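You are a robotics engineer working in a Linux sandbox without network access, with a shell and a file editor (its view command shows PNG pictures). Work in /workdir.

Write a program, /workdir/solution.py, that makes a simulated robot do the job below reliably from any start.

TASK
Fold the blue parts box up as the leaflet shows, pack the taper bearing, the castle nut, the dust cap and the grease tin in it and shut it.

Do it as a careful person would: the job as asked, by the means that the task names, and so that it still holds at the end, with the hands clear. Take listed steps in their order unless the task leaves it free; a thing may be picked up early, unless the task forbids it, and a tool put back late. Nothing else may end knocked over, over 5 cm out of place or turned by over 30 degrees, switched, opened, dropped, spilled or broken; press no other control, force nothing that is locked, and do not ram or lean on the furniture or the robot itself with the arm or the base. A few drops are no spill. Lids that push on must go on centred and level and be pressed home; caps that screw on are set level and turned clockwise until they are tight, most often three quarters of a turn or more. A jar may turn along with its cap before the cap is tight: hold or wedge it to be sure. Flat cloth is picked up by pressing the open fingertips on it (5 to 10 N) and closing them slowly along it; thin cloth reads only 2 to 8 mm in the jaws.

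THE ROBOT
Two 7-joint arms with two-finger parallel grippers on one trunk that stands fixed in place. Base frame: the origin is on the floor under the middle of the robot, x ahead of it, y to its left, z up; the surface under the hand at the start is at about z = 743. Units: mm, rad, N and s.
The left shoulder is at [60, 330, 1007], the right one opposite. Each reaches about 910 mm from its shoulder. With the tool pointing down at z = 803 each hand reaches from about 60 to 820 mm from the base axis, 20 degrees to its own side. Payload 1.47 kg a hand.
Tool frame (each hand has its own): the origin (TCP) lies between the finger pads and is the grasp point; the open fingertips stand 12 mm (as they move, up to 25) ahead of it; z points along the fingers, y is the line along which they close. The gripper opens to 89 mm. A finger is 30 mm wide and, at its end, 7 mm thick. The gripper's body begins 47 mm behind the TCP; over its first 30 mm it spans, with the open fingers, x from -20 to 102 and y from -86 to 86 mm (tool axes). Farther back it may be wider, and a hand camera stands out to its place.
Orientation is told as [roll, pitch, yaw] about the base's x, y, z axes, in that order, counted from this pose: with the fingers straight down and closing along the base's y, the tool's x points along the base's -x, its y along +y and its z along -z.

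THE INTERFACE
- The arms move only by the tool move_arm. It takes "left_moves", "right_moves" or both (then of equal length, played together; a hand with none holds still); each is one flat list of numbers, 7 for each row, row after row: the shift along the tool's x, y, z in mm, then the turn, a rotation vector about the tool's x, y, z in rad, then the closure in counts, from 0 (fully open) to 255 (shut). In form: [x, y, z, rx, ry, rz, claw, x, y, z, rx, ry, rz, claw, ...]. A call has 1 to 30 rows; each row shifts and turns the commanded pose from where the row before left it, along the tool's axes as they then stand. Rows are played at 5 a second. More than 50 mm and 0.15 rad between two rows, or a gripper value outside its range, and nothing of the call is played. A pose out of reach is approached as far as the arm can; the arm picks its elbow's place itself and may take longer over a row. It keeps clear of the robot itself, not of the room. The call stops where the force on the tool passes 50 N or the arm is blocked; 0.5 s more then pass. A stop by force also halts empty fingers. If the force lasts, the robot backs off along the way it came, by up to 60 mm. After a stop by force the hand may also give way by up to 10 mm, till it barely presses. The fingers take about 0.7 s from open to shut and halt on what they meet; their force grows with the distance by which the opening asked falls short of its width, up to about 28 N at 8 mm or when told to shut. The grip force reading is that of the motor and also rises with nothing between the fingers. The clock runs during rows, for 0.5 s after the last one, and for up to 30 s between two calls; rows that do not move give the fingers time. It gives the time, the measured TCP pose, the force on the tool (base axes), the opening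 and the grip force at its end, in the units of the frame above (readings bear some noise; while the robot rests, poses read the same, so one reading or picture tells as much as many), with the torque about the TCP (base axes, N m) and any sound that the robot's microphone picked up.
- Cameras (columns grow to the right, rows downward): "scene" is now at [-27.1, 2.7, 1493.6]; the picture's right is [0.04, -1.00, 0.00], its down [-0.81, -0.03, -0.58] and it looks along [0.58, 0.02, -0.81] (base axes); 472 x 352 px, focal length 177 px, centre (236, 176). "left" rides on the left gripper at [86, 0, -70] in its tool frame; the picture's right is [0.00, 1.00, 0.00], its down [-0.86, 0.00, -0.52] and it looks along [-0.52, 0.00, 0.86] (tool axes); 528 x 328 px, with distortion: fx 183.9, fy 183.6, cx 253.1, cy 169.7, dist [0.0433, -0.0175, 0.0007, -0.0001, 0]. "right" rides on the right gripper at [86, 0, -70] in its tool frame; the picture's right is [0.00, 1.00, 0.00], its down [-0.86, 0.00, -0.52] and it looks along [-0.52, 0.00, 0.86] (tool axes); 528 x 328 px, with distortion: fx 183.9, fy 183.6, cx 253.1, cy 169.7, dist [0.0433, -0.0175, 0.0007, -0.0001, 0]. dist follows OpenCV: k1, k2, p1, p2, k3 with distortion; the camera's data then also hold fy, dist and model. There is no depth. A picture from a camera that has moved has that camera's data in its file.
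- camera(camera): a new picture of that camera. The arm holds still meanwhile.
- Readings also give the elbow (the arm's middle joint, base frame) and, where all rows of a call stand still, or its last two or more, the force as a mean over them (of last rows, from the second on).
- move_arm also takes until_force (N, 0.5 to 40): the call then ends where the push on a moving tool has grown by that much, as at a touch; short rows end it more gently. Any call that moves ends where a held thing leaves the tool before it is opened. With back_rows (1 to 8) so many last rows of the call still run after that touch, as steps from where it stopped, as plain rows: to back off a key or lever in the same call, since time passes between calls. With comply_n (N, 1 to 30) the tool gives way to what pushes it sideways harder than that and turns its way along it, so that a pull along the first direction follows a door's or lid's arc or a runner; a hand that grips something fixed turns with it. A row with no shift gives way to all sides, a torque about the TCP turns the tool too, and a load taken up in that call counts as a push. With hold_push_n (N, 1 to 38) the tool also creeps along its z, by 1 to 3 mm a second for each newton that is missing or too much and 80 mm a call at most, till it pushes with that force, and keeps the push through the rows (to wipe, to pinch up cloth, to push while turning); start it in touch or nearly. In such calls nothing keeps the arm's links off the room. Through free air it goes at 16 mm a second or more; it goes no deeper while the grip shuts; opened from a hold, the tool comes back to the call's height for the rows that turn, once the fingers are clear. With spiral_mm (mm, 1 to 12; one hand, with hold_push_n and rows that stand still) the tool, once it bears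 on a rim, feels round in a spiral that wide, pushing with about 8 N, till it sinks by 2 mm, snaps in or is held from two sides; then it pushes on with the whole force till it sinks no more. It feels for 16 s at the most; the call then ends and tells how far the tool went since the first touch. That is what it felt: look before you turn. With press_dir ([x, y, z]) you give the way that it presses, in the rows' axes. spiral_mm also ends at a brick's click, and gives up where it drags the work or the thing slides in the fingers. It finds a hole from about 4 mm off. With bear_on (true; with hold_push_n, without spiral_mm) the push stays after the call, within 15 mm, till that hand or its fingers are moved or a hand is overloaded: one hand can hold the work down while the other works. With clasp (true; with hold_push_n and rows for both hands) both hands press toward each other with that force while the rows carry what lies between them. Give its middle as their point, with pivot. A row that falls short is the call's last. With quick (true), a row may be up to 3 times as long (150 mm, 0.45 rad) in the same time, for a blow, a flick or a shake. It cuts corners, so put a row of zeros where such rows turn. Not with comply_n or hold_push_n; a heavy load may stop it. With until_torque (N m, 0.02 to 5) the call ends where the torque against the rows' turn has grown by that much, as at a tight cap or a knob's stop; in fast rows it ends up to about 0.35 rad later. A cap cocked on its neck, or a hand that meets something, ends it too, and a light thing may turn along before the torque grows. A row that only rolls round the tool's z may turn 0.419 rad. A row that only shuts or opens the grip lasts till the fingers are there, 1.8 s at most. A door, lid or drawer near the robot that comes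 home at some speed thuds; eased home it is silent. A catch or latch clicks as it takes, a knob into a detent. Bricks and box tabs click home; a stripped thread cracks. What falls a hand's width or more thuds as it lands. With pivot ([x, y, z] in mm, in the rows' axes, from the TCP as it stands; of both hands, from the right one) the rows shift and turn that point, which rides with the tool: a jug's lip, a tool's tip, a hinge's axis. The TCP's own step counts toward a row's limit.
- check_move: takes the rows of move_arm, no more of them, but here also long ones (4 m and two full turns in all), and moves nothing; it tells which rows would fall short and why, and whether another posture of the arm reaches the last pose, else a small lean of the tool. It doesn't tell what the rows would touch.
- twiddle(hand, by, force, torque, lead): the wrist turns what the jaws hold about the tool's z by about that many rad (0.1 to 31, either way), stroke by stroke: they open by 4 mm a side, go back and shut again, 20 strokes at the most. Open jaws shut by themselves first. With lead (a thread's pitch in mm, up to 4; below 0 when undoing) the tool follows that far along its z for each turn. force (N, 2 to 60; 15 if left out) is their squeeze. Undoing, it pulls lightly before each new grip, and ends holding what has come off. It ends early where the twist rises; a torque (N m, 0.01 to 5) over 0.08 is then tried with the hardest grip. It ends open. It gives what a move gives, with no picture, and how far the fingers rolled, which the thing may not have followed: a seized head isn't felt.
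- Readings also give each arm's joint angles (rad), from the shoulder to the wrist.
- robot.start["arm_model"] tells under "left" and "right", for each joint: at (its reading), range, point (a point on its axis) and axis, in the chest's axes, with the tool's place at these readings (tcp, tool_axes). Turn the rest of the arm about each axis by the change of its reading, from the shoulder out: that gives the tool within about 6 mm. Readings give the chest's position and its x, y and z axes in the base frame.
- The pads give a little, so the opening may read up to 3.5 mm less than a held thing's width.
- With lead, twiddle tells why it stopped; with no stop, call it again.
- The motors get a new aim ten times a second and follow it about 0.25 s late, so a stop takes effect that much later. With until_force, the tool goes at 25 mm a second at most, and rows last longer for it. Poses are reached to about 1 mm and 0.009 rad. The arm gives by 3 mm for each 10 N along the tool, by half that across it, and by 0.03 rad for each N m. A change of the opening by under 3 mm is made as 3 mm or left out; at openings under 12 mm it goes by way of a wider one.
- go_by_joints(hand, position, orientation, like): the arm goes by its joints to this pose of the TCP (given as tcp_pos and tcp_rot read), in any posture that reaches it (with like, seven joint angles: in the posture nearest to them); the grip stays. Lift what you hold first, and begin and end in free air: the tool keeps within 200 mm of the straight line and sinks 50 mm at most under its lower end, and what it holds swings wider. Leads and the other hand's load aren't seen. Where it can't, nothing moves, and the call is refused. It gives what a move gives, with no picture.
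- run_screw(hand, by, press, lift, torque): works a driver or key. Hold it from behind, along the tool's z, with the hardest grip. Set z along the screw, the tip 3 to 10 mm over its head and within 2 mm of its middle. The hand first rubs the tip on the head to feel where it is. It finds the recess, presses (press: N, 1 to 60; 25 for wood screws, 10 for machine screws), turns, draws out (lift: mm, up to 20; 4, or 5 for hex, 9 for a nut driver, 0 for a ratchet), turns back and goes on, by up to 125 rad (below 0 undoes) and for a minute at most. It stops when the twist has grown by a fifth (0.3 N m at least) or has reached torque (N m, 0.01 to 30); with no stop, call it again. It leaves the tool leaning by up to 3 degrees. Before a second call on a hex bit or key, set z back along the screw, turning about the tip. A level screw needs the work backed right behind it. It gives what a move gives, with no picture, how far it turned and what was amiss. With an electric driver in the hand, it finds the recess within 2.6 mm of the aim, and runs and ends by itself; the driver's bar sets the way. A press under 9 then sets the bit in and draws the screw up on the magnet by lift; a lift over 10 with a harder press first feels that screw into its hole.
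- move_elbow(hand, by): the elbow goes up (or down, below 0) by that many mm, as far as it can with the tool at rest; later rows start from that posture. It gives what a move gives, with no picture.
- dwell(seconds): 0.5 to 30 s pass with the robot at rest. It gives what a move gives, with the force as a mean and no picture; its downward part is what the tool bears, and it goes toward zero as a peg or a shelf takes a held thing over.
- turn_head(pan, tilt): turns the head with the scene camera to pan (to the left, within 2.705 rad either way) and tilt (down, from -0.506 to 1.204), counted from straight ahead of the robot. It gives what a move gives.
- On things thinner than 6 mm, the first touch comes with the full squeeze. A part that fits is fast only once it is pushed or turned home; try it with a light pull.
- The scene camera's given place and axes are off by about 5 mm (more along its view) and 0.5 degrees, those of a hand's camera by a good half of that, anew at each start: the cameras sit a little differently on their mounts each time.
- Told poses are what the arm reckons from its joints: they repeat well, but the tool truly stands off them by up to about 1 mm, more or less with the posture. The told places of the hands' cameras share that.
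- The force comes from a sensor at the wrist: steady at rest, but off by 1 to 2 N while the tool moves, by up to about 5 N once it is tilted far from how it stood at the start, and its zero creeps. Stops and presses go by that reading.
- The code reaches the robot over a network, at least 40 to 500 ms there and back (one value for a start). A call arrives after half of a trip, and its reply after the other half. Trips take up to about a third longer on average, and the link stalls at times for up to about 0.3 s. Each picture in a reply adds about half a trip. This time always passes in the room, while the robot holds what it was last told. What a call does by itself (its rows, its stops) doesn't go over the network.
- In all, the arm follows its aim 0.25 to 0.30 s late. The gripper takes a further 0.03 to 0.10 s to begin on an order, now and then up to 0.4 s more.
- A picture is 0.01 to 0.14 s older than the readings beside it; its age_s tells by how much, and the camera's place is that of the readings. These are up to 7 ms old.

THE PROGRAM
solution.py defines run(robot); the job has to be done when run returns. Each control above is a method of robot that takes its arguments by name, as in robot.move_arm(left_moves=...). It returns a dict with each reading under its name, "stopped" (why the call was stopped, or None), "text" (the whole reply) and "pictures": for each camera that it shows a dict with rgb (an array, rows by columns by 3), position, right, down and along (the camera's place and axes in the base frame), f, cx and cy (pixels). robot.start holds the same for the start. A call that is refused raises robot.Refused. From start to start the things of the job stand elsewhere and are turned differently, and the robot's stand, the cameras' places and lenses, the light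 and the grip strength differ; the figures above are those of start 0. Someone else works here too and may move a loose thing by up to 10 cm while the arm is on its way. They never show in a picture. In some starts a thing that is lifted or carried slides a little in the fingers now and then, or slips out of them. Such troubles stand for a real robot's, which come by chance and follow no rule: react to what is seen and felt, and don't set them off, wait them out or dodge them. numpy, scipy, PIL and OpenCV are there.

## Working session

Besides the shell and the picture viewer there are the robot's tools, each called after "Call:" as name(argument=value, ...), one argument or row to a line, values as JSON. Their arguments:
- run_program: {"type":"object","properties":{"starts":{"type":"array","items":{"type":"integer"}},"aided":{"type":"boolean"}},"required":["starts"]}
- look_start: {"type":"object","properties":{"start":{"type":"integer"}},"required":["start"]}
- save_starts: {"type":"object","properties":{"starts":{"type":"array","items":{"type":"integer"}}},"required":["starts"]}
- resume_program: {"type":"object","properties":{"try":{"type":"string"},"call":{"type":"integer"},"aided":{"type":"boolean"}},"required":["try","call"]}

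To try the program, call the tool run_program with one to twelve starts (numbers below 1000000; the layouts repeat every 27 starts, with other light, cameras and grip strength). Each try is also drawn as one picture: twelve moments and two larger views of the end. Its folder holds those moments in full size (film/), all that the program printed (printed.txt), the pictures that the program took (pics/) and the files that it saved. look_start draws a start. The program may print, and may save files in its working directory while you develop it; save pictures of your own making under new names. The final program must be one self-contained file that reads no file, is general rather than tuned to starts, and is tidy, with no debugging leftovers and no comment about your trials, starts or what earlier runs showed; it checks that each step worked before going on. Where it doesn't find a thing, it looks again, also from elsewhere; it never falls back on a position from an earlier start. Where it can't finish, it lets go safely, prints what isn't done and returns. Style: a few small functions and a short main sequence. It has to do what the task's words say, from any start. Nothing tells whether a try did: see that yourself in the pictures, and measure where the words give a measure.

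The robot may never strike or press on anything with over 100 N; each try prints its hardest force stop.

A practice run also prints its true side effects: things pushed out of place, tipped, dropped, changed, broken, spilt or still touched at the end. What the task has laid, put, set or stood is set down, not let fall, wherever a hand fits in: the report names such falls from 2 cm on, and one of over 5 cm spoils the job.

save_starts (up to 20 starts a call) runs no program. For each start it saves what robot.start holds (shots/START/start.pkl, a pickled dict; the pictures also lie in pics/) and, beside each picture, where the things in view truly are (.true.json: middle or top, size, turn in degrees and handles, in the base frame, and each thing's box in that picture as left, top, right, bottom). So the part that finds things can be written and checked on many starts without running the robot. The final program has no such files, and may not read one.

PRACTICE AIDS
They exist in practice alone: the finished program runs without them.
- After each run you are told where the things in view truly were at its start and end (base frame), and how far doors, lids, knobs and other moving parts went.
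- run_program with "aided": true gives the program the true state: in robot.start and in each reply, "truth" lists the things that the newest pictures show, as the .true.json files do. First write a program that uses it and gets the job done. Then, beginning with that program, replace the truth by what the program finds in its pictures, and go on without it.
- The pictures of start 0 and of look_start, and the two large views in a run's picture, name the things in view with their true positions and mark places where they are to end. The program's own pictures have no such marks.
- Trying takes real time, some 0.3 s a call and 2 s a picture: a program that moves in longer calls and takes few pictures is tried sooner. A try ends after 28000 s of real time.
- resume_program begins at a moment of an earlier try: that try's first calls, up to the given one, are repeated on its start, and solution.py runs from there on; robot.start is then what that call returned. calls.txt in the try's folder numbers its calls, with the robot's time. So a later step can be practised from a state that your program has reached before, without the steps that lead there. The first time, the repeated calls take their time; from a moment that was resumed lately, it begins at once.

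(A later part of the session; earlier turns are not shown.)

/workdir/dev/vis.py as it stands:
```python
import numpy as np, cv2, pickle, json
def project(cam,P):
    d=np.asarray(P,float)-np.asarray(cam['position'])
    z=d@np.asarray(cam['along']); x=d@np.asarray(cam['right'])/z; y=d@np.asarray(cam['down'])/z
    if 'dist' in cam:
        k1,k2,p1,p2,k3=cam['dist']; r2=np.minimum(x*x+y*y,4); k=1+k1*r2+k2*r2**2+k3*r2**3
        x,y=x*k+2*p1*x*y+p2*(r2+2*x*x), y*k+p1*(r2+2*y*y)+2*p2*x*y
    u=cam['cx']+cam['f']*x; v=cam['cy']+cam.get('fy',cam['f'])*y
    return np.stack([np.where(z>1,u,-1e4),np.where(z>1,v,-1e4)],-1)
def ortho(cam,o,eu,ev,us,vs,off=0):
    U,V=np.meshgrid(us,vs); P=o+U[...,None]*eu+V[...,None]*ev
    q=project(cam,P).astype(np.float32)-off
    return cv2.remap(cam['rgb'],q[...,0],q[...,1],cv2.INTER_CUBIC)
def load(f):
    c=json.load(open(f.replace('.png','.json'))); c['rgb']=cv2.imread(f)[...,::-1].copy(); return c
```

View /workdir/dev/o0.png

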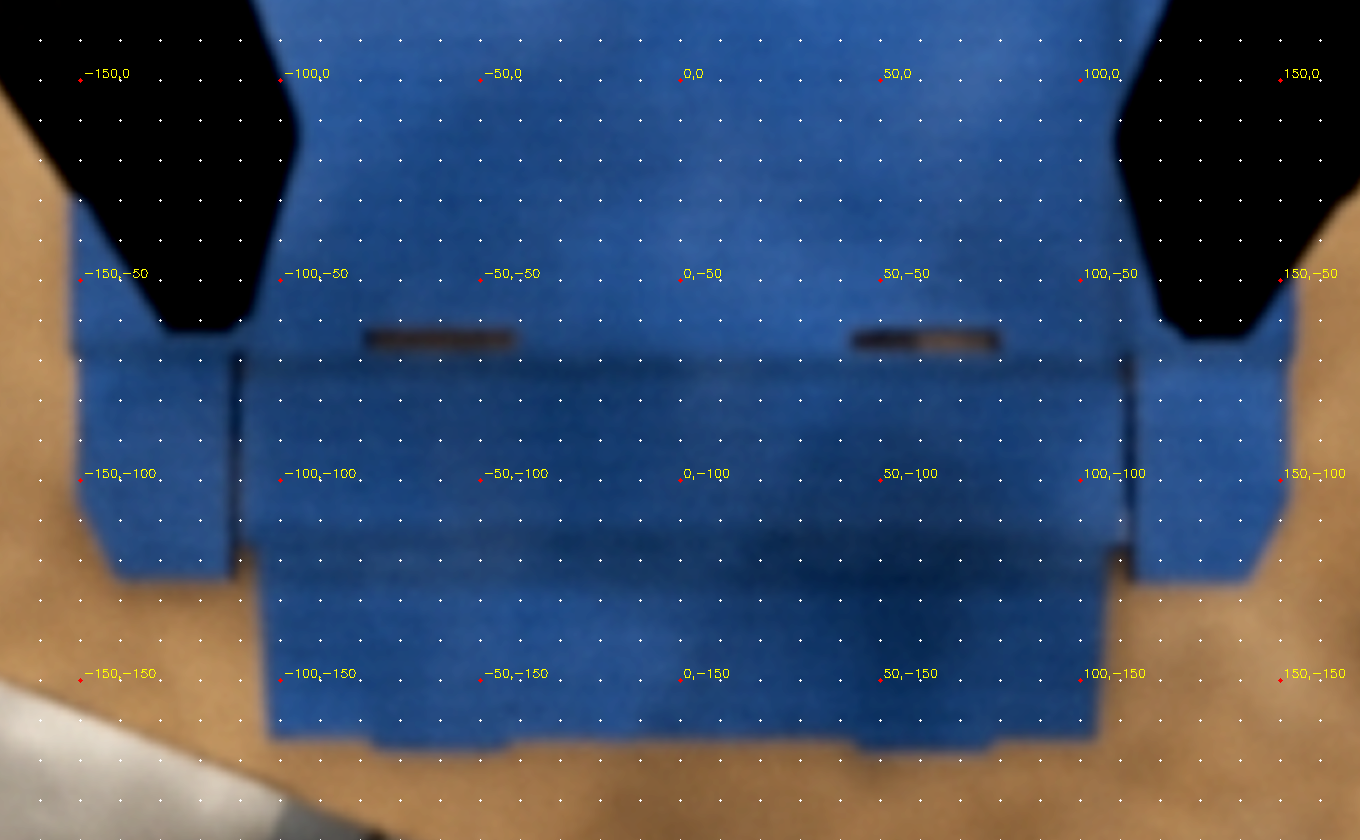

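View /workdir/dev/o2.png

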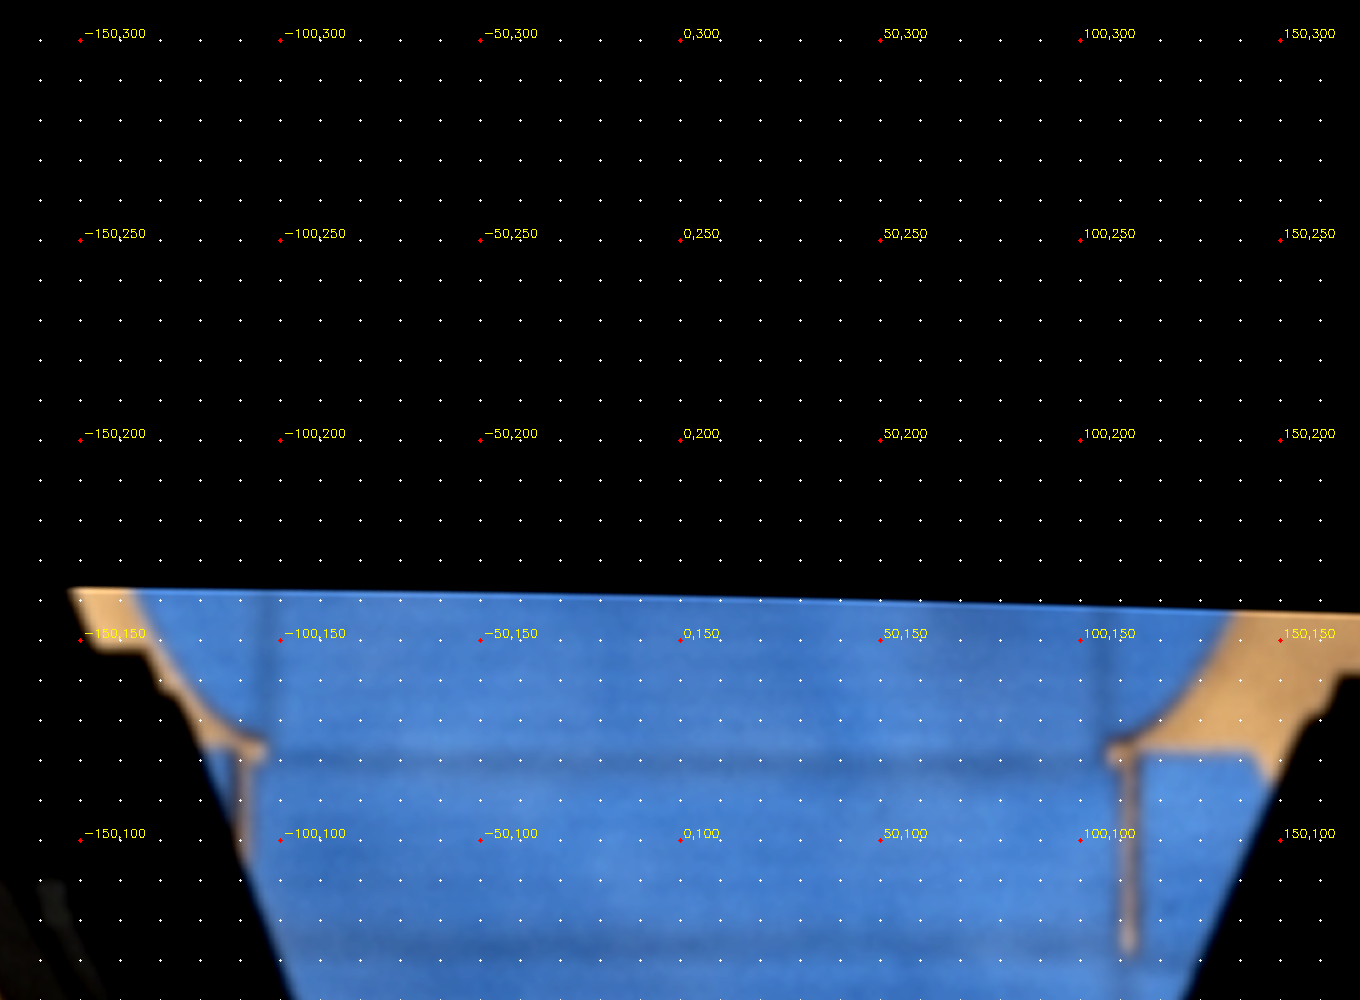

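```bash
cd /workdir && cat > dev/geo.py <<'EOF'
import sys; sys.path.insert(0,'dev')
from vis import *
from collections import defaultdict
acc=defaultdict(list)
poses={}
for s in range(27):
    T={}
    for c in ['scene','left','right']:
        for t in json.load(open(f'shots/{s}/pics/000_{c}.true.json'))['things']: T[t['name'].replace('blue parts box','').strip()]=t
    eu=np.zeros(3)
    for n in T:
        if n.startswith('left') and n.replace('left','right') in T:
            for k in('centre','pivot'): eu+=np.array(T[n.replace('left','right')][k])-T[n][k]
    eu/=np.linalg.norm(eu); ev=np.array([-eu[1],eu[0],0]); o=np.array(T['']['centre'])
    B=np.array([eu,ev,[0,0,1]]); poses[s]=(o,eu,ev)
    print(s,o,round(np.degrees(np.arctan2(ev[1],ev[0])),1),[(n,(B@(np.array(T[n]['centre'])-o))[:2].round().tolist()) for n in('taper bearing','castle nut','dust cap','grease tin','leaflet') if n in T])
    for n,t in T.items():
        if 'pivot' in t:
            acc[n].append(np.r_[B@(t['pivot']-o),B@(t['centre']-o),B@t['axis'],B@(t['handles'][0]-o) if 'handles' in t else np.zeros(3)])
for n,a in acc.items(): print(n,len(a),np.round(np.mean(a,0),1).tolist())
pickle.dump(poses,open('dev/poses.pkl','wb'))
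# mean ortho
S=2;us=np.arange(-180,180,1/S); vs=np.arange(330,-190,-1/S)
ims=[]
for s in range(27):
    o,eu,ev=poses[s]
    for c in('left','right'):
        im=ortho(load(f'shots/{s}/pics/000_{c}.png'),o+[0,0,1],eu,ev,us,vs,0.5).astype(np.float32)
        im[im.sum(-1)<150]=np.nan; ims.append(im.astype(np.float16))
im=np.zeros(ims[0].shape,np.uint8)
for r in range(0,len(vs),100): im[r:r+100]=np.nanmedian(np.array([i[r:r+100] for i in ims],np.float32),0)
im=cv2.resize(im,None,fx=1.5,fy=1.5,interpolation=cv2.INTER_CUBIC);S=3
for u in range(-170,171,10):
    for v in range(-180,330,10):
        big=u%50==0 and v%50==0
        cv2.circle(im,(int((u+180)*S),int((330-v)*S)),2 if big else 1,(255,0,0) if big else (255,255,255),-1)
        if big: cv2.putText(im,f'{u},{v}',(int((u+180)*S)+3,int((330-v)*S)-3),0,0.4,(255,255,0))
cv2.imwrite('dev/omean.png',im[...,::-1])
EOF
python3 dev/geo.py 2>/dev/null
```

```text
0 [503.  15. 745.] 23.3 [('taper bearing', [-266.0, 53.0]), ('castle nut', [-219.0, 225.0]), ('dust cap', [205.0, -144.0]), ('grease tin', [220.0, 20.0])]
1 [558. 178. 749.] 10.6 [('taper bearing', [-244.0, 21.0]), ('castle nut', [-180.0, 117.0]), ('dust cap', [289.0, 41.0]), ('grease tin', [253.0, 158.0]), ('leaflet', [-360.0, 280.0])]
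2 [585. -35. 745.] -39.1 [('taper bearing', [-203.0, -78.0]), ('castle nut', [-253.0, -147.0]), ('dust cap', [162.0, 262.0]), ('grease tin', [220.0, 67.0])]
3 [ 556. -136.  749.] -0.5 [('taper bearing', [-215.0, 88.0]), ('castle nut', [-167.0, -143.0]), ('dust cap', [215.0, -151.0]), ('grease tin', [264.0, 21.0])]
4 [573.  79. 749.] -14.0 [('taper bearing', [-248.0, -23.0]), ('castle nut', [-122.0, -217.0]), ('dust cap', [242.0, -51.0]), ('grease tin', [267.0, 257.0])]
5 [549.  29. 747.] -153.6 [('taper bearing', [210.0, -22.0]), ('castle nut', [202.0, 70.0]), ('dust cap', [-257.0, 31.0]), ('grease tin', [-272.0, -89.0])]
6 [552.   0. 750.] -2.9 [('taper bearing', [-191.0, -141.0]), ('castle nut', [-228.0, -1.0]), ('dust cap', [209.0, -101.0]), ('grease tin', [240.0, 3.0])]
7 [494. -93. 738.] -19.8 [('taper bearing', [-278.0, 111.0]), ('castle nut', [-278.0, -40.0]), ('dust cap', [236.0, 64.0]), ('grease tin', [233.0, 239.0])]
8 [482.  49. 748.] -23.9 [('taper bearing', [-185.0, -46.0]), ('castle nut', [-207.0, 80.0]), ('dust cap', [161.0, 293.0]), ('grease tin', [342.0, 224.0])]
9 [524.  79. 740.] -35.5 [('taper bearing', [-197.0, -173.0]), ('castle nut', [-137.0, -221.0]), ('dust cap', [195.0, 97.0]), ('grease tin', [232.0, 252.0]), ('leaflet', [-452.0, 131.0])]
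10 [457.  -6. 741.] 8.4 [('taper bearing', [-212.0, -31.0]), ('castle nut', [-259.0, 104.0]), ('dust cap', [268.0, 50.0]), ('grease tin', [242.0, 146.0])]
11 [568.  88. 743.] 17.8 [('taper bearing', [-296.0, -32.0]), ('castle nut', [-242.0, 43.0]), ('dust cap', [272.0, 89.0]), ('grease tin', [263.0, -45.0])]
12 [ 473. -176.  751.] -0.8 [('taper bearing', [-264.0, 17.0]), ('castle nut', [-224.0, 188.0]), ('dust cap', [208.0, 130.0]), ('grease tin', [271.0, -91.0])]
13 [515.   3. 743.] -20.4 [('taper bearing', [-215.0, -213.0]), ('castle nut', [-282.0, -4.0]), ('dust cap', [236.0, -106.0]), ('grease tin', [219.0, 125.0])]
14 [540. -53. 751.] -20.3 [('taper bearing', [-238.0, -111.0]), ('castle nut', [-238.0, -10.0]), ('dust cap', [211.0, -4.0]), ('grease tin', [208.0, 158.0])]
15 [553.  82. 739.] 24.4 [('taper bearing', [-233.0, 54.0]), ('castle nut', [-221.0, 212.0]), ('dust cap', [190.0, -189.0]), ('grease tin', [220.0, 0.0])]
16 [574. -78. 733.] -29.1 [('taper bearing', [-185.0, -69.0]), ('castle nut', [-169.0, -179.0]), ('dust cap', [316.0, 54.0]), ('grease tin', [259.0, 278.0])]
17 [ 589. -101.  735.] -1.5 [('taper bearing', [-219.0, -117.0]), ('castle nut', [-265.0, 30.0]), ('dust cap', [241.0, -90.0]), ('grease tin', [322.0, 14.0])]
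18 [524. -83. 747.] 5.2 [('taper bearing', [-292.0, 287.0]), ('castle nut', [-211.0, -17.0]), ('dust cap', [207.0, 33.0]), ('grease tin', [222.0, 136.0])]
19 [488. 148. 750.] 0.3 [('taper bearing', [-301.0, -126.0]), ('castle nut', [-383.0, 45.0]), ('dust cap', [208.0, -29.0]), ('grease tin', [269.0, 103.0])]
20 [ 584. -159.  736.] -3.8 [('taper bearing', [-190.0, 190.0]), ('castle nut', [-275.0, -13.0]), ('dust cap', [244.0, -21.0]), ('grease tin', [219.0, -154.0])]
21 [523.  94. 738.] -22.5 [('taper bearing', [-232.0, -19.0]), ('castle nut', [-227.0, -110.0]), ('dust cap', [211.0, 110.0]), ('grease tin', [199.0, 241.0])]
22 [ 574. -116.  735.] -35.7 [('taper bearing', [-65.0, -232.0]), ('castle nut', [-187.0, -100.0]), ('dust cap', [271.0, -48.0]), ('grease tin', [301.0, 176.0])]
23 [462.  64. 748.] -37.2 [('taper bearing', [-221.0, -202.0]), ('castle nut', [-250.0, -59.0]), ('dust cap', [261.0, 129.0]), ('grease tin', [241.0, 276.0])]
24 [ 550. -168.  735.] -4.6 [('taper bearing', [-249.0, 62.0]), ('castle nut', [-327.0, 134.0]), ('dust cap', [212.0, 18.0]), ('grease tin', [246.0, -112.0])]
25 [600.   6. 743.] nan [('taper bearing', [nan, nan]), ('castle nut', [nan, nan]), ('dust cap', [nan, nan]), ('grease tin', [nan, nan])]
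26 [ 450. -141.  741.] 12.4 [('taper bearing', [-346.0, 149.0]), ('castle nut', [-246.0, 5.0]), ('dust cap', [191.0, -165.0]), ('grease tin', [225.0, 12.0])]
right front ear 26 [nan, nan, 0.0, nan, nan, 0.0, nan, nan, 0.0, nan, nan, 0.0]
right side 25 [nan, nan, 0.0, nan, nan, 0.0, nan, nan, 0.0, 0.0, 0.0, 0.0]
wall top 24 [nan, nan, 0.0, nan, nan, 0.0, nan, nan, 0.0, 0.0, 0.0, 0.0]
inner wall 24 [nan, nan, 0.0, nan, nan, 0.0, nan, nan, 0.0, nan, nan, 0.0]
front wall 25 [nan, nan, 0.0, nan, nan, 0.0, nan, nan, 0.0, 0.0, 0.0, 0.0]
right back ear 22 [nan, nan, 0.0, nan, nan, 0.0, nan, nan, 0.0, nan, nan, 0.0]
left side 25 [-106.5, -0.0, 0.0, -128.1, -0.0, 0.0, 0.0, 1.0, 0.0, 0.0, 0.0, 0.0]
left front ear 26 [-128.7, -68.1, 0.0, -128.0, -95.3, 0.0, -1.0, 0.0, 0.0, -119.1, -116.1, 0.0]
left back ear 19 [-128.7, 68.1, 0.0, -127.9, 92.6, 0.0, 1.0, -0.0, 0.0, -119.1, 110.5, 0.0]
back wall 23 [nan, nan, 0.0, nan, nan, 0.0, nan, nan, 0.0, 0.0, 0.0, 0.0]
right lid wing 13 [nan, nan, 0.0, nan, nan, 0.0, nan, nan, 0.0, nan, nan, 0.0]
left lid wing 8 [-102.1, 181.0, 0.0, -118.2, 183.9, 0.0, 0.0, 1.0, 0.0, -129.2, 193.4, 0.0]
lid 6 [0.2, 114.6, 0.0, 0.1, 181.1, 0.0, 1.0, -0.0, 0.0, 0.0, 0.0, 0.0]
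```

View /workdir/dev/omean.png

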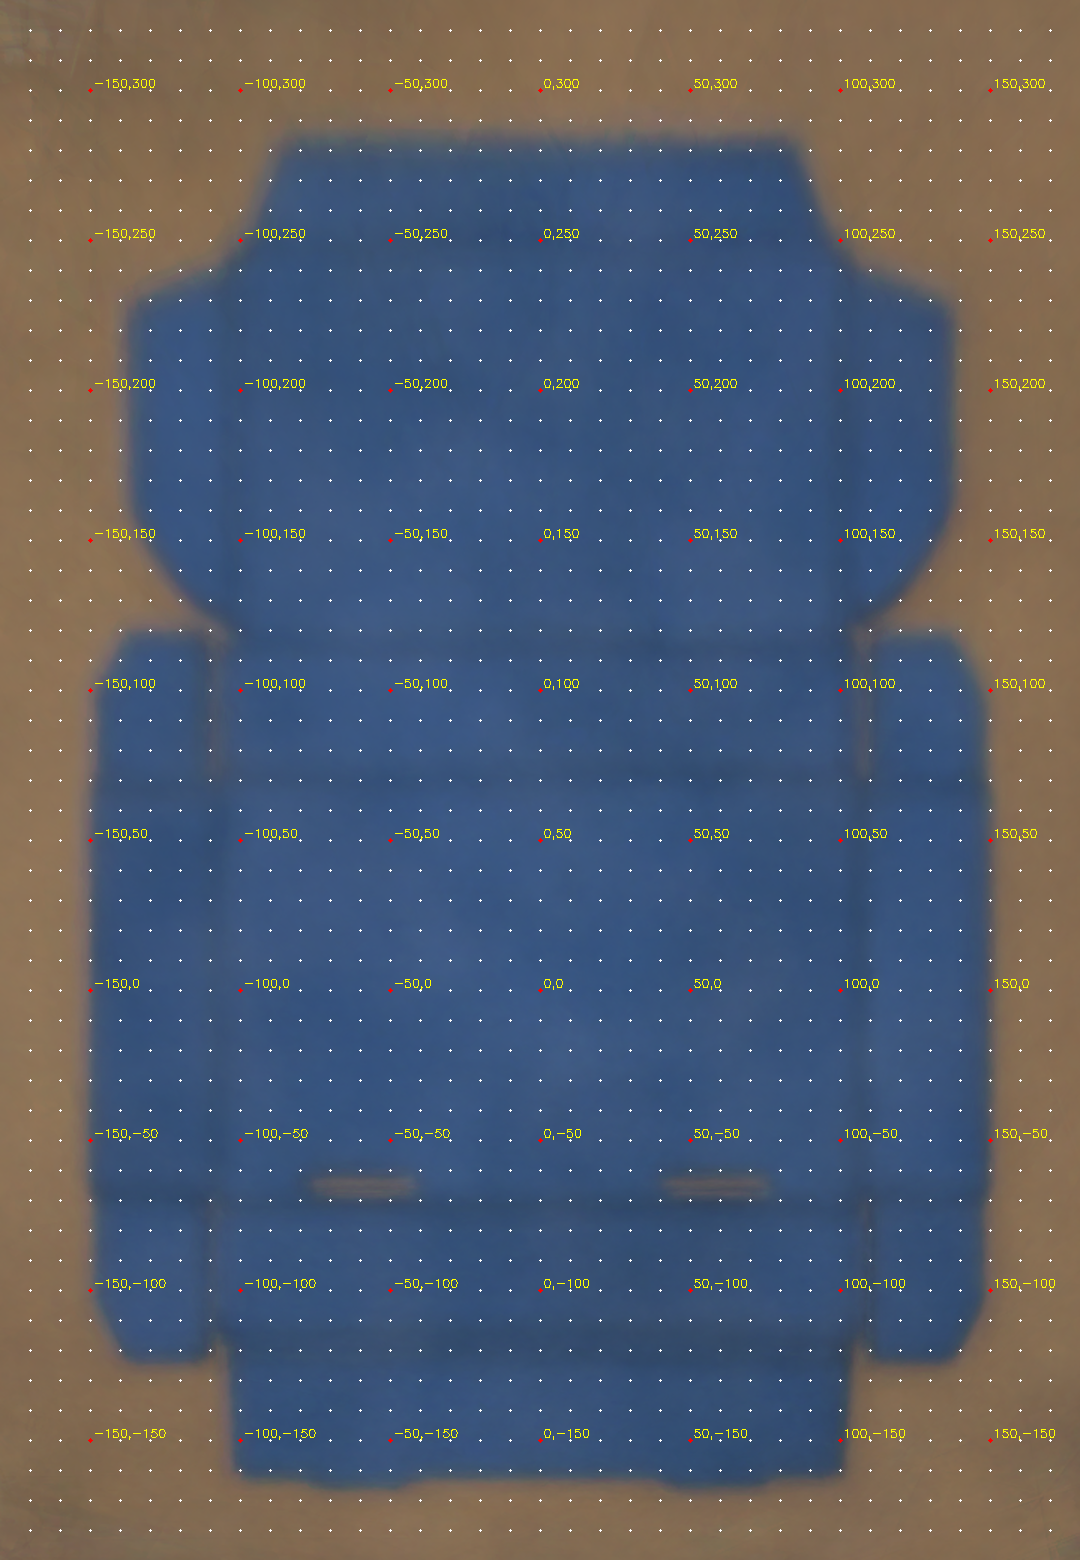

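```bash
cd /workdir && sed -i "s|    eu/=np.linalg.norm(eu);|    if not eu.any(): eu=np.array([np.cos(np.radians(T['']['yaw'])),np.sin(np.radians(T['']['yaw'])),0])\n    eu/=np.linalg.norm(eu);|" dev/geo.py && python3 dev/geo.py 2>/dev/null | tail -15; python3 -c "
import pickle
for s in range(27):
    d=pickle.load(open(f'shots/{s}/start.pkl','rb'))
    p=d['pictures']
    print(s,d['left_tcp_pos'],d['left_tcp_rot'],d['right_tcp_pos'],d['left_joint angles'],d['right_joint angles'],p['scene']['f'],p['left']['f'],p['left']['rgb'].shape,p['scene']['rgb'].shape,d['head pan, tilt']) if s<8 else None
"
```

```text
25 [600.   6. 743.] -31.0 [('taper bearing', [-275.0, -46.0]), ('castle nut', [-208.0, 27.0]), ('dust cap', [242.0, 16.0]), ('grease tin', [244.0, 162.0])]
26 [ 450. -141.  741.] 12.4 [('taper bearing', [-346.0, 149.0]), ('castle nut', [-246.0, 5.0]), ('dust cap', [191.0, -165.0]), ('grease tin', [225.0, 12.0])]
right front ear 26 [128.7, -68.2, 0.0, 128.0, -95.3, 0.0, -1.0, 0.0, 0.0, 123.8, -116.2, 0.0]
right side 25 [106.5, 0.1, 0.0, 128.1, 0.0, 0.0, -0.0, -1.0, 0.0, 0.0, 0.0, 0.0]
wall top 24 [-0.1, -114.5, 0.0, -0.1, -118.2, 0.0, -1.0, -0.0, 0.0, 0.0, 0.0, 0.0]
inner wall 24 [-0.0, -121.3, 0.0, 0.0, -142.5, 0.0, -1.0, -0.0, 0.0, -0.1, -155.8, 0.0]
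front wall 25 [-0.1, -71.5, 0.0, -0.1, -93.2, 0.0, -1.0, -0.0, 0.0, 0.0, 0.0, 0.0]
right back ear 22 [128.8, 68.2, 0.0, 127.9, 92.6, 0.0, 1.0, -0.0, 0.0, 123.7, 110.8, 0.0]
left side 25 [-106.5, -0.0, 0.0, -128.1, -0.0, 0.0, 0.0, 1.0, 0.0, 0.0, 0.0, 0.0]
left front ear 26 [-128.7, -68.1, 0.0, -128.0, -95.3, 0.0, -1.0, 0.0, 0.0, -119.1, -116.1, 0.0]
left back ear 19 [-128.7, 68.1, 0.0, -127.9, 92.6, 0.0, 1.0, -0.0, 0.0, -119.1, 110.5, 0.0]
back wall 23 [0.0, 71.7, 0.0, -0.1, 93.4, 0.0, 1.0, -0.0, 0.0, 0.0, 0.0, 0.0]
right lid wing 13 [102.0, 181.7, 0.0, 118.1, 184.2, 0.0, -0.0, -1.0, 0.0, 129.1, 193.8, 0.0]
left lid wing 8 [-102.1, 181.0, 0.0, -118.2, 183.9, 0.0, 0.0, 1.0, 0.0, -129.2, 193.4, 0.0]
lid 6 [0.2, 114.6, 0.0, 0.1, 181.1, 0.0, 1.0, -0.0, 0.0, 0.0, 0.0, 0.0]
0 [400.2, 232.1, 1083.1] [0.0, 0.0, 0.0] [462.0, -207.1, 996.4] [1.22, -0.59, -0.682, 2.098, -0.36, 1.525, -2.499] [1.681, -0.581, -1.15, 2.122, -0.545, 1.318, -2.393] 176.9 183.9 (328, 528, 3) (352, 472, 3) [0.037, 0.948]
1 [470.3, 456.1, 1026.5] [0.0, -0.002, 0.005] [456.2, -76.1, 990.1] [-1.211, -0.255, 0.822, 2.046, 0.195, 1.276, 2.684] [0.469, -0.01, 0.099, 1.986, 0.002, 1.168, -2.573] 198.8 183.9 (328, 528, 3) (352, 472, 3) [0.157, 0.843]
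2 [443.4, 132.5, 1002.7] [0.0, 0.0, -0.002] [423.1, -188.1, 1066.1] [0.81, -0.157, -0.314, 2.1, -0.052, 1.192, -2.623] [1.143, -0.389, -0.634, 2.058, -0.23, 1.408, -2.553] 182.6 183.9 (328, 528, 3) (352, 472, 3) [-0.133, 0.89]
3 [461.6, 30.9, 982.5] [0.0, 0.0, 0.0] [382.4, -314.3, 1071.6] [0.408, 0.096, 0.241, 1.885, -0.024, 1.164, -2.484] [1.351, -0.951, -0.784, 2.178, -0.62, 1.714, -2.416] 231.7 183.9 (328, 528, 3) (352, 472, 3) [-0.286, 0.934]
4 [403.6, 226.9, 1060.8] [0.0, 0.0, -0.002] [450.3, -106.8, 1042.7] [0.532, -0.419, -0.194, 2.171, -0.08, 1.382, -2.773] [0.527, -0.099, -0.007, 1.934, 0.0, 1.309, -2.62] 211.3 183.9 (328, 528, 3) (352, 472, 3) [0.094, 0.895]
5 [452.5, 202.5, 1049.6] [0.0, 0.0, 0.0] [577.0, -249.7, 991.6] [1.304, -0.363, -0.84, 2.033, -0.274, 1.365, -2.588] [-0.955, 0.487, 1.347, 1.745, -0.492, 1.312, -2.641] 244.6 183.9 (328, 528, 3) (352, 472, 3) [-0.094, 0.778]
6 [437.0, 152.0, 987.0] [-0.002, 0.002, 0.0] [426.4, -180.1, 1074.6] [0.838, -0.202, -0.372, 2.183, -0.077, 1.148, -2.637] [1.143, -0.361, -0.623, 2.018, -0.209, 1.424, -2.559] 234.5 183.9 (328, 528, 3) (352, 472, 3) [-0.138, 0.82]
7 [442.4, 136.1, 1064.2] [0.0, 0.0, 0.0] [372.6, -274.2, 1078.0] [0.833, -0.182, -0.33, 1.946, -0.059, 1.368, -2.62] [1.234, -0.801, -0.686, 2.194, -0.471, 1.616, -2.443] 230.8 183.9 (328, 528, 3) (352, 472, 3) [-0.068, 0.923]
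```

```bash
cd /workdir && cat > dev/lib.py <<'EOF'
import numpy as np, pickle, json
from scipy.spatial.transform import Rotation as Rot
np.set_printoptions(precision=1,suppress=True,linewidth=200)
R0=np.diag([-1.,1,-1])
rad=np.radians
def rpy(r,p,y): return Rot.from_euler('xyz',[r,p,y]).as_matrix()@R0
def to_rpy(R): return Rot.from_matrix(R@R0).as_euler('xyz')
def ori(cam,lu=0,lv=0):
    """tool pointing down, camera toward azimuth cam (deg from +u), top leaning toward +u, +v by deg"""
    return Rot.from_rotvec(rad([-lv,lu,0])).as_matrix()@rpy(0,0,rad(cam-180))
def claw_of(gap): return float(np.clip(255*(1-gap/88.9),0,255))
def tip_len(gap): return float(np.interp(gap,[0,20,40,60,75,89],[25,24.6,23,19.8,16.3,12]))
class Bot:
    def __init__(s,robot):
        s.r=robot; s.last=robot.start; s.cmd={}; s.gap={}; s.T={}
        if 'left_tcp_pos' not in s.last: s.upd(s.last); s.last=robot.dwell(seconds=0.5)
        s.upd(s.last)
        s.o=np.zeros(3); s.B=np.eye(3)
        for h in('left','right'):
            s.cmd[h]=s.pose(h); s.gap[h]=s.last[h+'_opening'] if s.last[h+'_opening']>4 else 0
    def upd(s,r):
        if 'left_tcp_pos' in r: s.last=r
        s.fresh=[]
        for t in r.get('truth') or []:
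            n=t['name'].replace('blue parts box','').strip(); s.T[n]=t; s.fresh.append(n)
        for l in r['text'].split('\n'):
            if not l.startswith(('left_','right_','time','chest','head','taken','left joints allow','right joints allow','truth')): print('   >>',l[:300])
        return r
    def frame(s):
        T=s.T; a=rad(T['']['yaw'])
        if 'left side' in s.fresh and 'right side' in s.fresh:
            d=np.array(T['right side']['pivot'])-T['left side']['pivot']; a=(np.arctan2(d[1],d[0])+a)/2
        s.B=Rot.from_rotvec([0,0,a]).as_matrix(); s.o=np.r_[T['']['centre'][:2],s.o[2] or T['']['foot_top_z'][0]]
    def angles(s,tag=''):
        ab=lambda n:''.join(w[0] for w in n.split()).upper() if ' ' in n else n
        print('  ANG',tag,' '.join(f"{ab(n)}={s.T[n]['now']:.0f}" for n in sorted(s.fresh) if 'now' in s.T[n]),'box',s.T['']['centre'],s.T['']['yaw'],s.T['']['tilt'])
    def pose(s,h): return np.array(s.last[h+'_tcp_pos'],float), rpy(*s.last[h+'_tcp_rot'])
    def tip(s,h):
        p,R=s.pose(h); return s.B.T@(p+R[:,2]*tip_len(s.last[h+'_opening'])-s.o)
    def force(s,h): return s.B.T@np.array(s.last[h+'_ft_force'])
    def show(s,h,tag=''):
        print(f"{tag} t={s.last['time']} {h} tip",s.tip(h),'F',s.force(h),'gap',s.last[h+'_opening'],s.last['stopped'] or '')
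    def rows(s,h,wps):
        rows=[]; p0,Ra=s.cmd[h]; g0=s.gap[h]
        for w in wps:
            t,R,g,step=(list(w)+[None]*3)[:4]
            R=Ra if R is None else s.B@R; g=g0 if g is None else g; step=step or 40
            t=s.o+s.B@np.array(t,float); t0=p0+Ra[:,2]*tip_len(g0)
            rv=Rot.from_matrix(Ra.T@R).as_rotvec()
            n=max(1,int(np.ceil(max(np.linalg.norm(t-t0)/step,np.linalg.norm(rv)/0.14)-1e-6)))
            Rs=Ra
            for i in range(1,n+1):
                Ri=Rs@Rot.from_rotvec(rv*i/n).as_matrix(); gi=g0+(g-g0)*i/n
                pi=t0+(t-t0)*i/n-Ri[:,2]*tip_len(gi)
                rows.append(list(Ra.T@(pi-p0))+list(rv/n)+[claw_of(gi)]); p0,Ra=pi,Ri
            g0=g
        s.cmd[h]=(p0,Ra); s.gap[h]=g0
        return rows
    def move(s,left=None,right=None,**kw):
        rs={h:s.rows(h,w) for h,w in(('left',left),('right',right)) if w}
        n=max(map(len,rs.values()))
        for h,r in rs.items(): r+=[[0]*6+[r[-1][6]]]*(n-len(r))
        for i in range(0,n,30):
            s.upd(s.r.move_arm(**{h+'_moves':[float(x) for q in r[i:i+30] for x in q] for h,r in rs.items()},**kw))
            if s.last['stopped']:
                for h in rs: s.cmd[h]=s.pose(h)
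                break
        if 'hold_push_n' in kw:
            for h in rs: s.cmd[h]=s.pose(h)
        return s.last
    def go(s,h,*w,**kw): return s.move(**{h:[w]},**kw)
    def jump(s,h,t,R,like=None):
        R=s.B@R; p=s.o+s.B@np.array(t,float)-R[:,2]*tip_len(s.gap[h])
        sg=1 if h=='left' else -1
        if like is None:
            az=np.arctan2(p[1]-330*sg,p[0]-60); yaw=np.arctan2(-R[1,0],-R[0,0])
            like=[-sg*az,0,0,1.7,0,1.2,float(np.clip((sg*(yaw-az))%(2*np.pi)-np.pi,-3,3))]
        s.upd(s.r.go_by_joints(hand=h,position=[float(x) for x in p],orientation=[float(x) for x in to_rpy(R)],like=[float(x) for x in like]))
        s.cmd[h]=(p,R)
    def pic(s,c):
        return s.upd(s.r.camera(camera=c))['pictures'][c]
EOF
cat > dev/e1.py <<'EOF'
def run(robot):
    b=Bot(robot); b.frame(); print(b.o,b.B)
    b.jump('right',[150,-50,200],ori(0,55,0)); b.show('right'); print(b.last['right_joint angles'])
    out=[]
    for cam,gaps in ((-90,(89,40,0)),(180,(0,))):
        if cam==180: b.jump('left',[-20,-50,190],ori(cam))
        for g in gaps:
            b.go('left',[40 if cam==180 else 10,-50,170],ori(cam),g); b.show('left'); print(b.last['left_joint angles'])
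            out.append((b.pose('left'),b.last['left_opening'],b.pic('right')))
    for g in (40,89):
        b.go('left',[40,-50,170],ori(180),g); b.show('left')
        out.append((b.pose('left'),b.last['left_opening'],b.pic('right')))
    pickle.dump(out,open('grip.pkl','wb'))
    b.go('right',[250,-50,200],ori(0),0)
    for g in (89,60,40,20,0):
        b.go('left',[-200,110,30],ori(180),g); b.go('left',[-200,110,8]); b.show('left','above')
        b.go('left',[-200,110,-8],None,None,1,until_force=3); b.show('left',f'touch {g}'); print(b.pose('left')[0])
        b.upd(robot.dwell(seconds=0.5)); b.show('left','dwell')
        if g: b.go('left',[-200,110,30]); b.show('left','up')
    t=b.tip('left')
    b.go('left',t-[0,0,3],None,None,1); b.show('left','3 more')
    for i in range(3): b.go('left',t-[0,0,3],None,None,1); b.show('left','zero')
    b.go('right',[250,-50,150]); b.show('left','other moved')
    b.go('left',[-200,110,30]); b.show('left','up')
    b.go('left',[-50,0,12]); b.show('left','up')
    b.go('left',[-50,0,-8],None,None,1,until_force=3); b.show('left',f'touch card')
    b.angles()
EOF
cat dev/lib.py dev/e1.py > solution.py
```

```text
(no output)
```

Call:
run_program(
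  starts=[6],
  aided=true,
)

```text
start 6: the program ran to its end; ended at 68 s after 47 calls; force stops 0; side effects: kit box is still touched; picture: runs/004_start6/film.png
truly, at the start (base frame, mm): blue parts box middle [552.0, 0.0, 750.0], turned -93.0 degrees; taper bearing middle [421.0, 198.0, 757.0], turned -180.0 degrees; blue parts box inside top [554.0, 0.0, 752.0], turned -93.0 degrees; castle nut middle [563.0, 228.0, 758.0], turned -102.0 degrees; dust cap middle [440.0, -204.0, 758.0], turned 78.0 degrees; grease tin middle [543.0, -240.0, 758.0], turned 5.0 degrees; blue parts box left front ear middle [463.0, 133.0, 750.0], turned to -0.0 degrees (shut 90.0, open 0.0); blue parts box left side middle [558.0, 128.0, 750.0], turned to 0.0 degrees (shut 90.0, open 0.0); blue parts box wall top middle [434.0, 6.0, 750.0], turned to -0.0 degrees (shut 90.0, open 0.0); blue parts box inner wall middle [409.0, 8.0, 750.0], turned to 0.0 degrees (shut 90.0, open 0.0); blue parts box front wall middle [459.0, 5.0, 750.0], turned to -0.0 degrees (shut 90.0, open 0.0); blue parts box left back ear middle [651.0, 124.0, 750.0], turned to 0.0 degrees (shut 90.0, open 0.0); blue parts box right front ear middle [450.0, -123.0, 750.0], turned to -0.0 degrees (shut 90.0, open 0.0); blue parts box right side middle [545.0, -128.0, 750.0], turned to 0.0 degrees (shut 90.0, open 0.0); blue parts box back wall middle [645.0, -4.0, 750.0], turned to -0.0 degrees (shut 90.0, open 0.0); blue parts box left lid wing middle [742.0, 109.0, 750.0], turned to 0.0 degrees (shut 90.0, open 0.0)
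truly, at the end (base frame, mm): blue parts box middle [552.0, 0.0, 750.0], turned -93.0 degrees; taper bearing middle [421.0, 198.0, 757.0], turned -180.0 degrees; blue parts box inside top [554.0, 0.0, 752.0], turned -93.0 degrees; castle nut middle [563.0, 228.0, 758.0], turned -102.0 degrees; dust cap middle [440.0, -204.0, 758.0], turned 78.0 degrees; grease tin middle [543.0, -240.0, 758.0], turned 5.0 degrees; blue parts box left side middle [558.0, 128.0, 750.0], turned to 0.0 degrees (shut 90.0, open 0.0); blue parts box back wall middle [645.0, -4.0, 750.0], turned to 0.0 degrees (shut 90.0, open 0.0); blue parts box front wall middle [459.0, 5.0, 750.0], turned to 0.0 degrees (shut 90.0, open 0.0); blue parts box left back ear middle [651.0, 123.0, 750.0], turned to 0.0 degrees (shut 90.0, open 0.0); blue parts box left front ear middle [463.0, 133.0, 750.0], turned to 0.0 degrees (shut 90.0, open 0.0); blue parts box wall top middle [434.0, 6.0, 750.0], turned to -0.0 degrees (shut 90.0, open 0.0); blue parts box inner wall middle [410.0, 8.0, 750.0], turned to -0.0 degrees (shut 90.0, open 0.0); blue parts box right side middle [545.0, -128.0, 750.0], turned to 0.0 degrees (shut 90.0, open 0.0); blue parts box lid middle [733.0, -9.0, 750.0], turned to -0.0 degrees (shut 90.0, open 0.0); blue parts box left lid wing middle [742.0, 109.0, 750.0], turned to 0.0 degrees (shut 90.0, open 0.0)
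truly, parts that move: blue parts box left front ear turns from 90 (shut) to 0 (open) degrees: -0 at the start, -0 to -0 on the way, 0 at the end; blue parts box left side turns from 90 (shut) to 0 (open) degrees: 0 at the start, 0 to 0 on the way, 0 at the end; blue parts box wall top turns from 90 (shut) to 0 (open) degrees: -0 at the start, -0 to -0 on the way, -0 at the end; blue parts box inner wall turns from 90 (shut) to 0 (open) degrees: 0 at the start, 0 to 0 on the way, -0 at the end; blue parts box front wall turns from 90 (shut) to 0 (open) degrees: -0 at the start, -0 to -0 on the way, 0 at the end; blue parts box left back ear turns from 90 (shut) to 0 (open) degrees: 0 at the start, 0 to 0 on the way, 0 at the end; blue parts box right front ear turns from 90 (shut) to 0 (open) degrees: -0 at the start, -0 to -0 on the way, -0 at the end; blue parts box right side turns from 90 (shut) to 0 (open) degrees: 0 at the start, 0 to 0 on the way, 0 at the end
tool changed by as much as was asked; the commanded pose now lies on the row's line, as far along as the tool got
[672.6 193.8 772.8]
dwell t=42.9 left tip [-199.9  110.5    0.8] F [-0.3 -0.5  0.5] gap 39.9 
up t=43.9 left tip [-199.9  109.6   30.1] F [-0.1 -0.   0.3] gap 39.9 
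above t=46.1 left tip [-200.   109.4    8.5] F [-0.4  0.2 -0.3] gap 20.1 
   >> stopped in row 10 (left hand): the force on the tool changed by as much as was asked; the commanded pose now lies on the row's line, as far along as the tool got
touch 20 t=48.7 left tip [-200.2  109.7    0.4] F [-0.3 -0.2  0.8] gap 20.1 stopped in row 10 (left hand): the force on the tool changed by as much as was asked; the commanded pose now lies on the row's line, as far along as the tool got
[672.  194.2 774. ]
dwell t=49.7 left tip [-200.2  109.7    0.4] F [-0.1 -0.   0.5] gap 20.1 
up t=50.7 left tip [-199.8  110.5   30.1] F [ 0.  -0.3  0.4] gap 20.1 
above t=53.0 left tip [-200.   110.     8.5] F [-0.2 -0.6  0.2] gap 0.0 
   >> stopped in row 12 (left hand): the force on the tool changed by as much as was asked; the commanded pose now lies on the row's line, as far along as the tool got
touch 0 t=55.9 left tip [-199.8  109.9   -0.9] F [-0.3 -0.4  0.7] gap 0.0 stopped in row 12 (left hand): the force on the tool changed by as much as was asked; the commanded pose now lies on the row's line, as far along as the tool got
[672.1 193.8 773.1]
dwell t=57.0 left tip [-199.8  110.    -0.9] F [-0.2 -0.2  0.7] gap 0.0 
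3 more t=58.4 left tip [-199.8  110.2   -1. ] F [-0.6 -2.8  5.7] gap 0.0 
zero t=59.1 left tip [-199.8  110.2   -1. ] F [-0.5 -3.   5.9] gap 0.0 
zero t=59.9 left tip [-199.7  110.2   -1. ] F [-0.7 -3.   5.9] gap 0.0 
zero t=60.7 left tip [-199.7  110.2   -1. ] F [-0.6 -3.   5.9] gap 0.0 
other moved t=61.7 left tip [-199.7  110.3   -1. ] F [-0.8 -3.1  6.1] gap 0.0 
up t=62.7 left tip [-199.8  110.5   30.4] F [-0.2  0.3  0.4] gap 0.0 
up t=65.0 left tip [-51.    1.2  13.1] F [-0.1 -0.1  0.3] gap 0.0 
   >> stopped in row 14 (left hand): the force on the tool changed by as much as was asked; the commanded pose now lies on the row's line, as far along as the tool got
touch card t=68.4 left tip [-50.4   1.    1.9] F [-0.3  0.5  0.4] gap 0.0 stopped in row 14 (left hand): the force on the tool changed by as much as was asked; the commanded pose now lies on the row's line, as far along as the tool got
  ANG  BW=0 FW=0 IW=-0 LBE=0 LFE=0 LLW=0 LS=0 lid=-0 RS=0 WT=-0 box [552.0, 0.0, 750.0] -93.0 0
```

```bash
cd /workdir; cat $(ls -d runs/* | tail -1)/printed.txt
```

```text
[552.   0. 749.] [[-0.1  1.   0. ]
 [-1.  -0.1 -0. ]
 [-0.   0.   1. ]]
 t=4.7 right tip [150.3 -49.4 199.7] F [0.4 0.5 0.3] gap 88.8 
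[0.124, 0.005, -0.127, 2.285, 1.108, 1.152, 0.972]
 t=6.4 left tip [ 10.8 -50.6 169.4] F [ 0.3 -0.5 -0.5] gap 88.8 
[0.883, 0.326, -0.262, 1.74, 0.093, 1.089, -2.604]
 t=7.8 left tip [ 10.5 -50.4 170.7] F [-0.1 -0.   0. ] gap 39.9 
[0.878, 0.312, -0.26, 1.723, 0.091, 1.117, -2.604]
 t=9.2 left tip [ 10.4 -50.4 169.6] F [ 0.2 -0.3 -0.3] gap 0.0 
[0.878, 0.312, -0.258, 1.721, 0.091, 1.119, -2.602]
 t=16.4 left tip [ 39.9 -49.7 170.2] F [-0.2  0.1  0.8] gap 0.0 
[0.668, 0.365, 0.03, 1.634, -0.01, 1.143, 2.22]
 t=17.2 left tip [ 40.  -50.1 169.8] F [-0.3 -0.2  0.3] gap 39.9 
 t=18.6 left tip [ 40.  -50.  170.1] F [-0.   0.2  0.1] gap 88.8 
above t=24.0 left tip [-200.6  110.1    7.3] F [-0.4 -0.   0. ] gap 88.8 
   >> stopped in row 11 (left hand): the force on the tool changed by as much as was asked; the commanded pose now lies on the row's line, as far along as the tool got
touch 89 t=26.8 left tip [-200.9  110.4   -0.3] F [-0.5  0.2  0.5] gap 88.8 stopped in row 11 (left hand): the force on the tool changed by as much as was asked; the commanded pose now lies on the row's line, as far along as the tool got
[672.7 194.9 760.8]
dwell t=27.8 left tip [-200.9  110.3   -0.2] F [-0.4 -0.1  0.3] gap 88.8 
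up t=29.4 left tip [-199.3  109.2   29.3] F [-0.3 -0.2 -0.1] gap 88.8 
above t=31.5 left tip [-199.2  110.3    8.2] F [-0.2 -0.1  0.4] gap 60.0 
   >> stopped in row 10 (left hand): the force on the tool changed by as much as was asked; the commanded pose now lies on the row's line, as far along as the tool got
touch 60 t=34.1 left tip [-199.5  109.7    1. ] F [-0.2 -0.2  1. ] gap 60.0 stopped in row 10 (left hand): the force on the tool changed by as much as was asked; the commanded pose now lies on the row's line, as far along as the tool got
[671.9 193.5 769.8]
dwell t=35.1 left tip [-199.5  109.7    1.1] F [-0.3 -0.3  0.6] gap 60.0 
up t=36.1 left tip [-199.7  109.6   30.3] F [-0.1 -0.1  0.1] gap 60.0 
above t=39.0 left tip [-199.5  111.3    9.6] F [-0.   0.1  0.3] gap 39.9 
   >> stopped in row 12 (left hand): the force on the tool changed by as much as was asked; the commanded pose now lies on the row's line, as far along as the tool got
touch 40 t=41.9 left tip [-199.8  110.4    0.8] F [-0.2 -0.6  0.9] gap 39.9 stopped in row 12 (left hand): the force on the tool changed by as much as was asked; the commanded pose now lies on the row's line, as far along as the tool got
[672.6 193.8 772.8]
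dwell t=42.9 left tip [-199.9  110.5    0.8] F [-0.3 -0.5  0.5] gap 39.9 
up t=43.9 left tip [-199.9  109.6   30.1] F [-0.1 -0.   0.3] gap 39.9 
above t=46.1 left tip [-200.   109.4    8.5] F [-0.4  0.2 -0.3] gap 20.1 
   >> stopped in row 10 (left hand): the force on the tool changed by as much as was asked; the commanded pose now lies on the row's line, as far along as the tool got
touch 20 t=48.7 left tip [-200.2  109.7    0.4] F [-0.3 -0.2  0.8] gap 20.1 stopped in row 10 (left hand): the force on the tool changed by as much as was asked; the commanded pose now lies on the row's line, as far along as the tool got
[672.  194.2 774. ]
dwell t=49.7 left tip [-200.2  109.7    0.4] F [-0.1 -0.   0.5] gap 20.1 
up t=50.7 left tip [-199.8  110.5   30.1] F [ 0.  -0.3  0.4] gap 20.1 
above t=53.0 left tip [-200.   110.     8.5] F [-0.2 -0.6  0.2] gap 0.0 
   >> stopped in row 12 (left hand): the force on the tool changed by as much as was asked; the commanded pose now lies on the row's line, as far along as the tool got
touch 0 t=55.9 left tip [-199.8  109.9   -0.9] F [-0.3 -0.4  0.7] gap 0.0 stopped in row 12 (left hand): the force on the tool changed by as much as was asked; the commanded pose now lies on the row's line, as far along as the tool got
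[672.1 193.8 773.1]
dwell t=57.0 left tip [-199.8  110.    -0.9] F [-0.2 -0.2  0.7] gap 0.0 
3 more t=58.4 left tip [-199.8  110.2   -1. ] F [-0.6 -2.8  5.7] gap 0.0 
zero t=59.1 left tip [-199.8  110.2   -1. ] F [-0.5 -3.   5.9] gap 0.0 
zero t=59.9 left tip [-199.7  110.2   -1. ] F [-0.7 -3.   5.9] gap 0.0 
zero t=60.7 left tip [-199.7  110.2   -1. ] F [-0.6 -3.   5.9] gap 0.0 
other moved t=61.7 left tip [-199.7  110.3   -1. ] F [-0.8 -3.1  6.1] gap 0.0 
up t=62.7 left tip [-199.8  110.5   30.4] F [-0.2  0.3  0.4] gap 0.0 
up t=65.0 left tip [-51.    1.2  13.1] F [-0.1 -0.1  0.3] gap 0.0 
   >> stopped in row 14 (left hand): the force on the tool changed by as much as was asked; the commanded pose now lies on the row's line, as far along as the tool got
touch card t=68.4 left tip [-50.4   1.    1.9] F [-0.3  0.5  0.4] gap 0.0 stopped in row 14 (left hand): the force on the tool changed by as much as was asked; the commanded pose now lies on the row's line, as far along as the tool got
  ANG  BW=0 FW=0 IW=-0 LBE=0 LFE=0 LLW=0 LS=0 lid=-0 RS=0 WT=-0 box [552.0, 0.0, 750.0] -93.0 0
```

```bash
cd /workdir && python3 -c "
import sys; sys.path.insert(0,'dev')
from vis import *
out=pickle.load(open('runs/004_start6/grip.pkl','rb'))
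S=3; ims=[]
for k,((p,R),g,c) in enumerate(out):
    e=R[:,0] if k<3 else R[:,1]
    us=np.arange(-110,110,1/S); vs=np.arange(-150,40,1/S)
    o=p.copy()
    if k>=3: o=o+R[:,0]*np.sign((c['position']-p)@R[:,0])*15
    im=ortho(c,o,e,R[:,2],us,vs,0.5)
    im=(255*(im/255.)**0.55).astype(np.uint8)
    for u in range(-100,101,10):
        for v in range(-150,40,10):
            big=u%50==0 and v%50==0
            cv2.circle(im,(int((u+110)*S),int((v+150)*S)),2 if big else 1,(255,0,0) if big else (0,255,0),-1)
    ims.append(im)
cv2.imwrite('dev/grip.png',np.vstack([np.hstack(ims[:3]),np.hstack(ims[3:])])[...,::-1])
"
```

```text
(no output)
```

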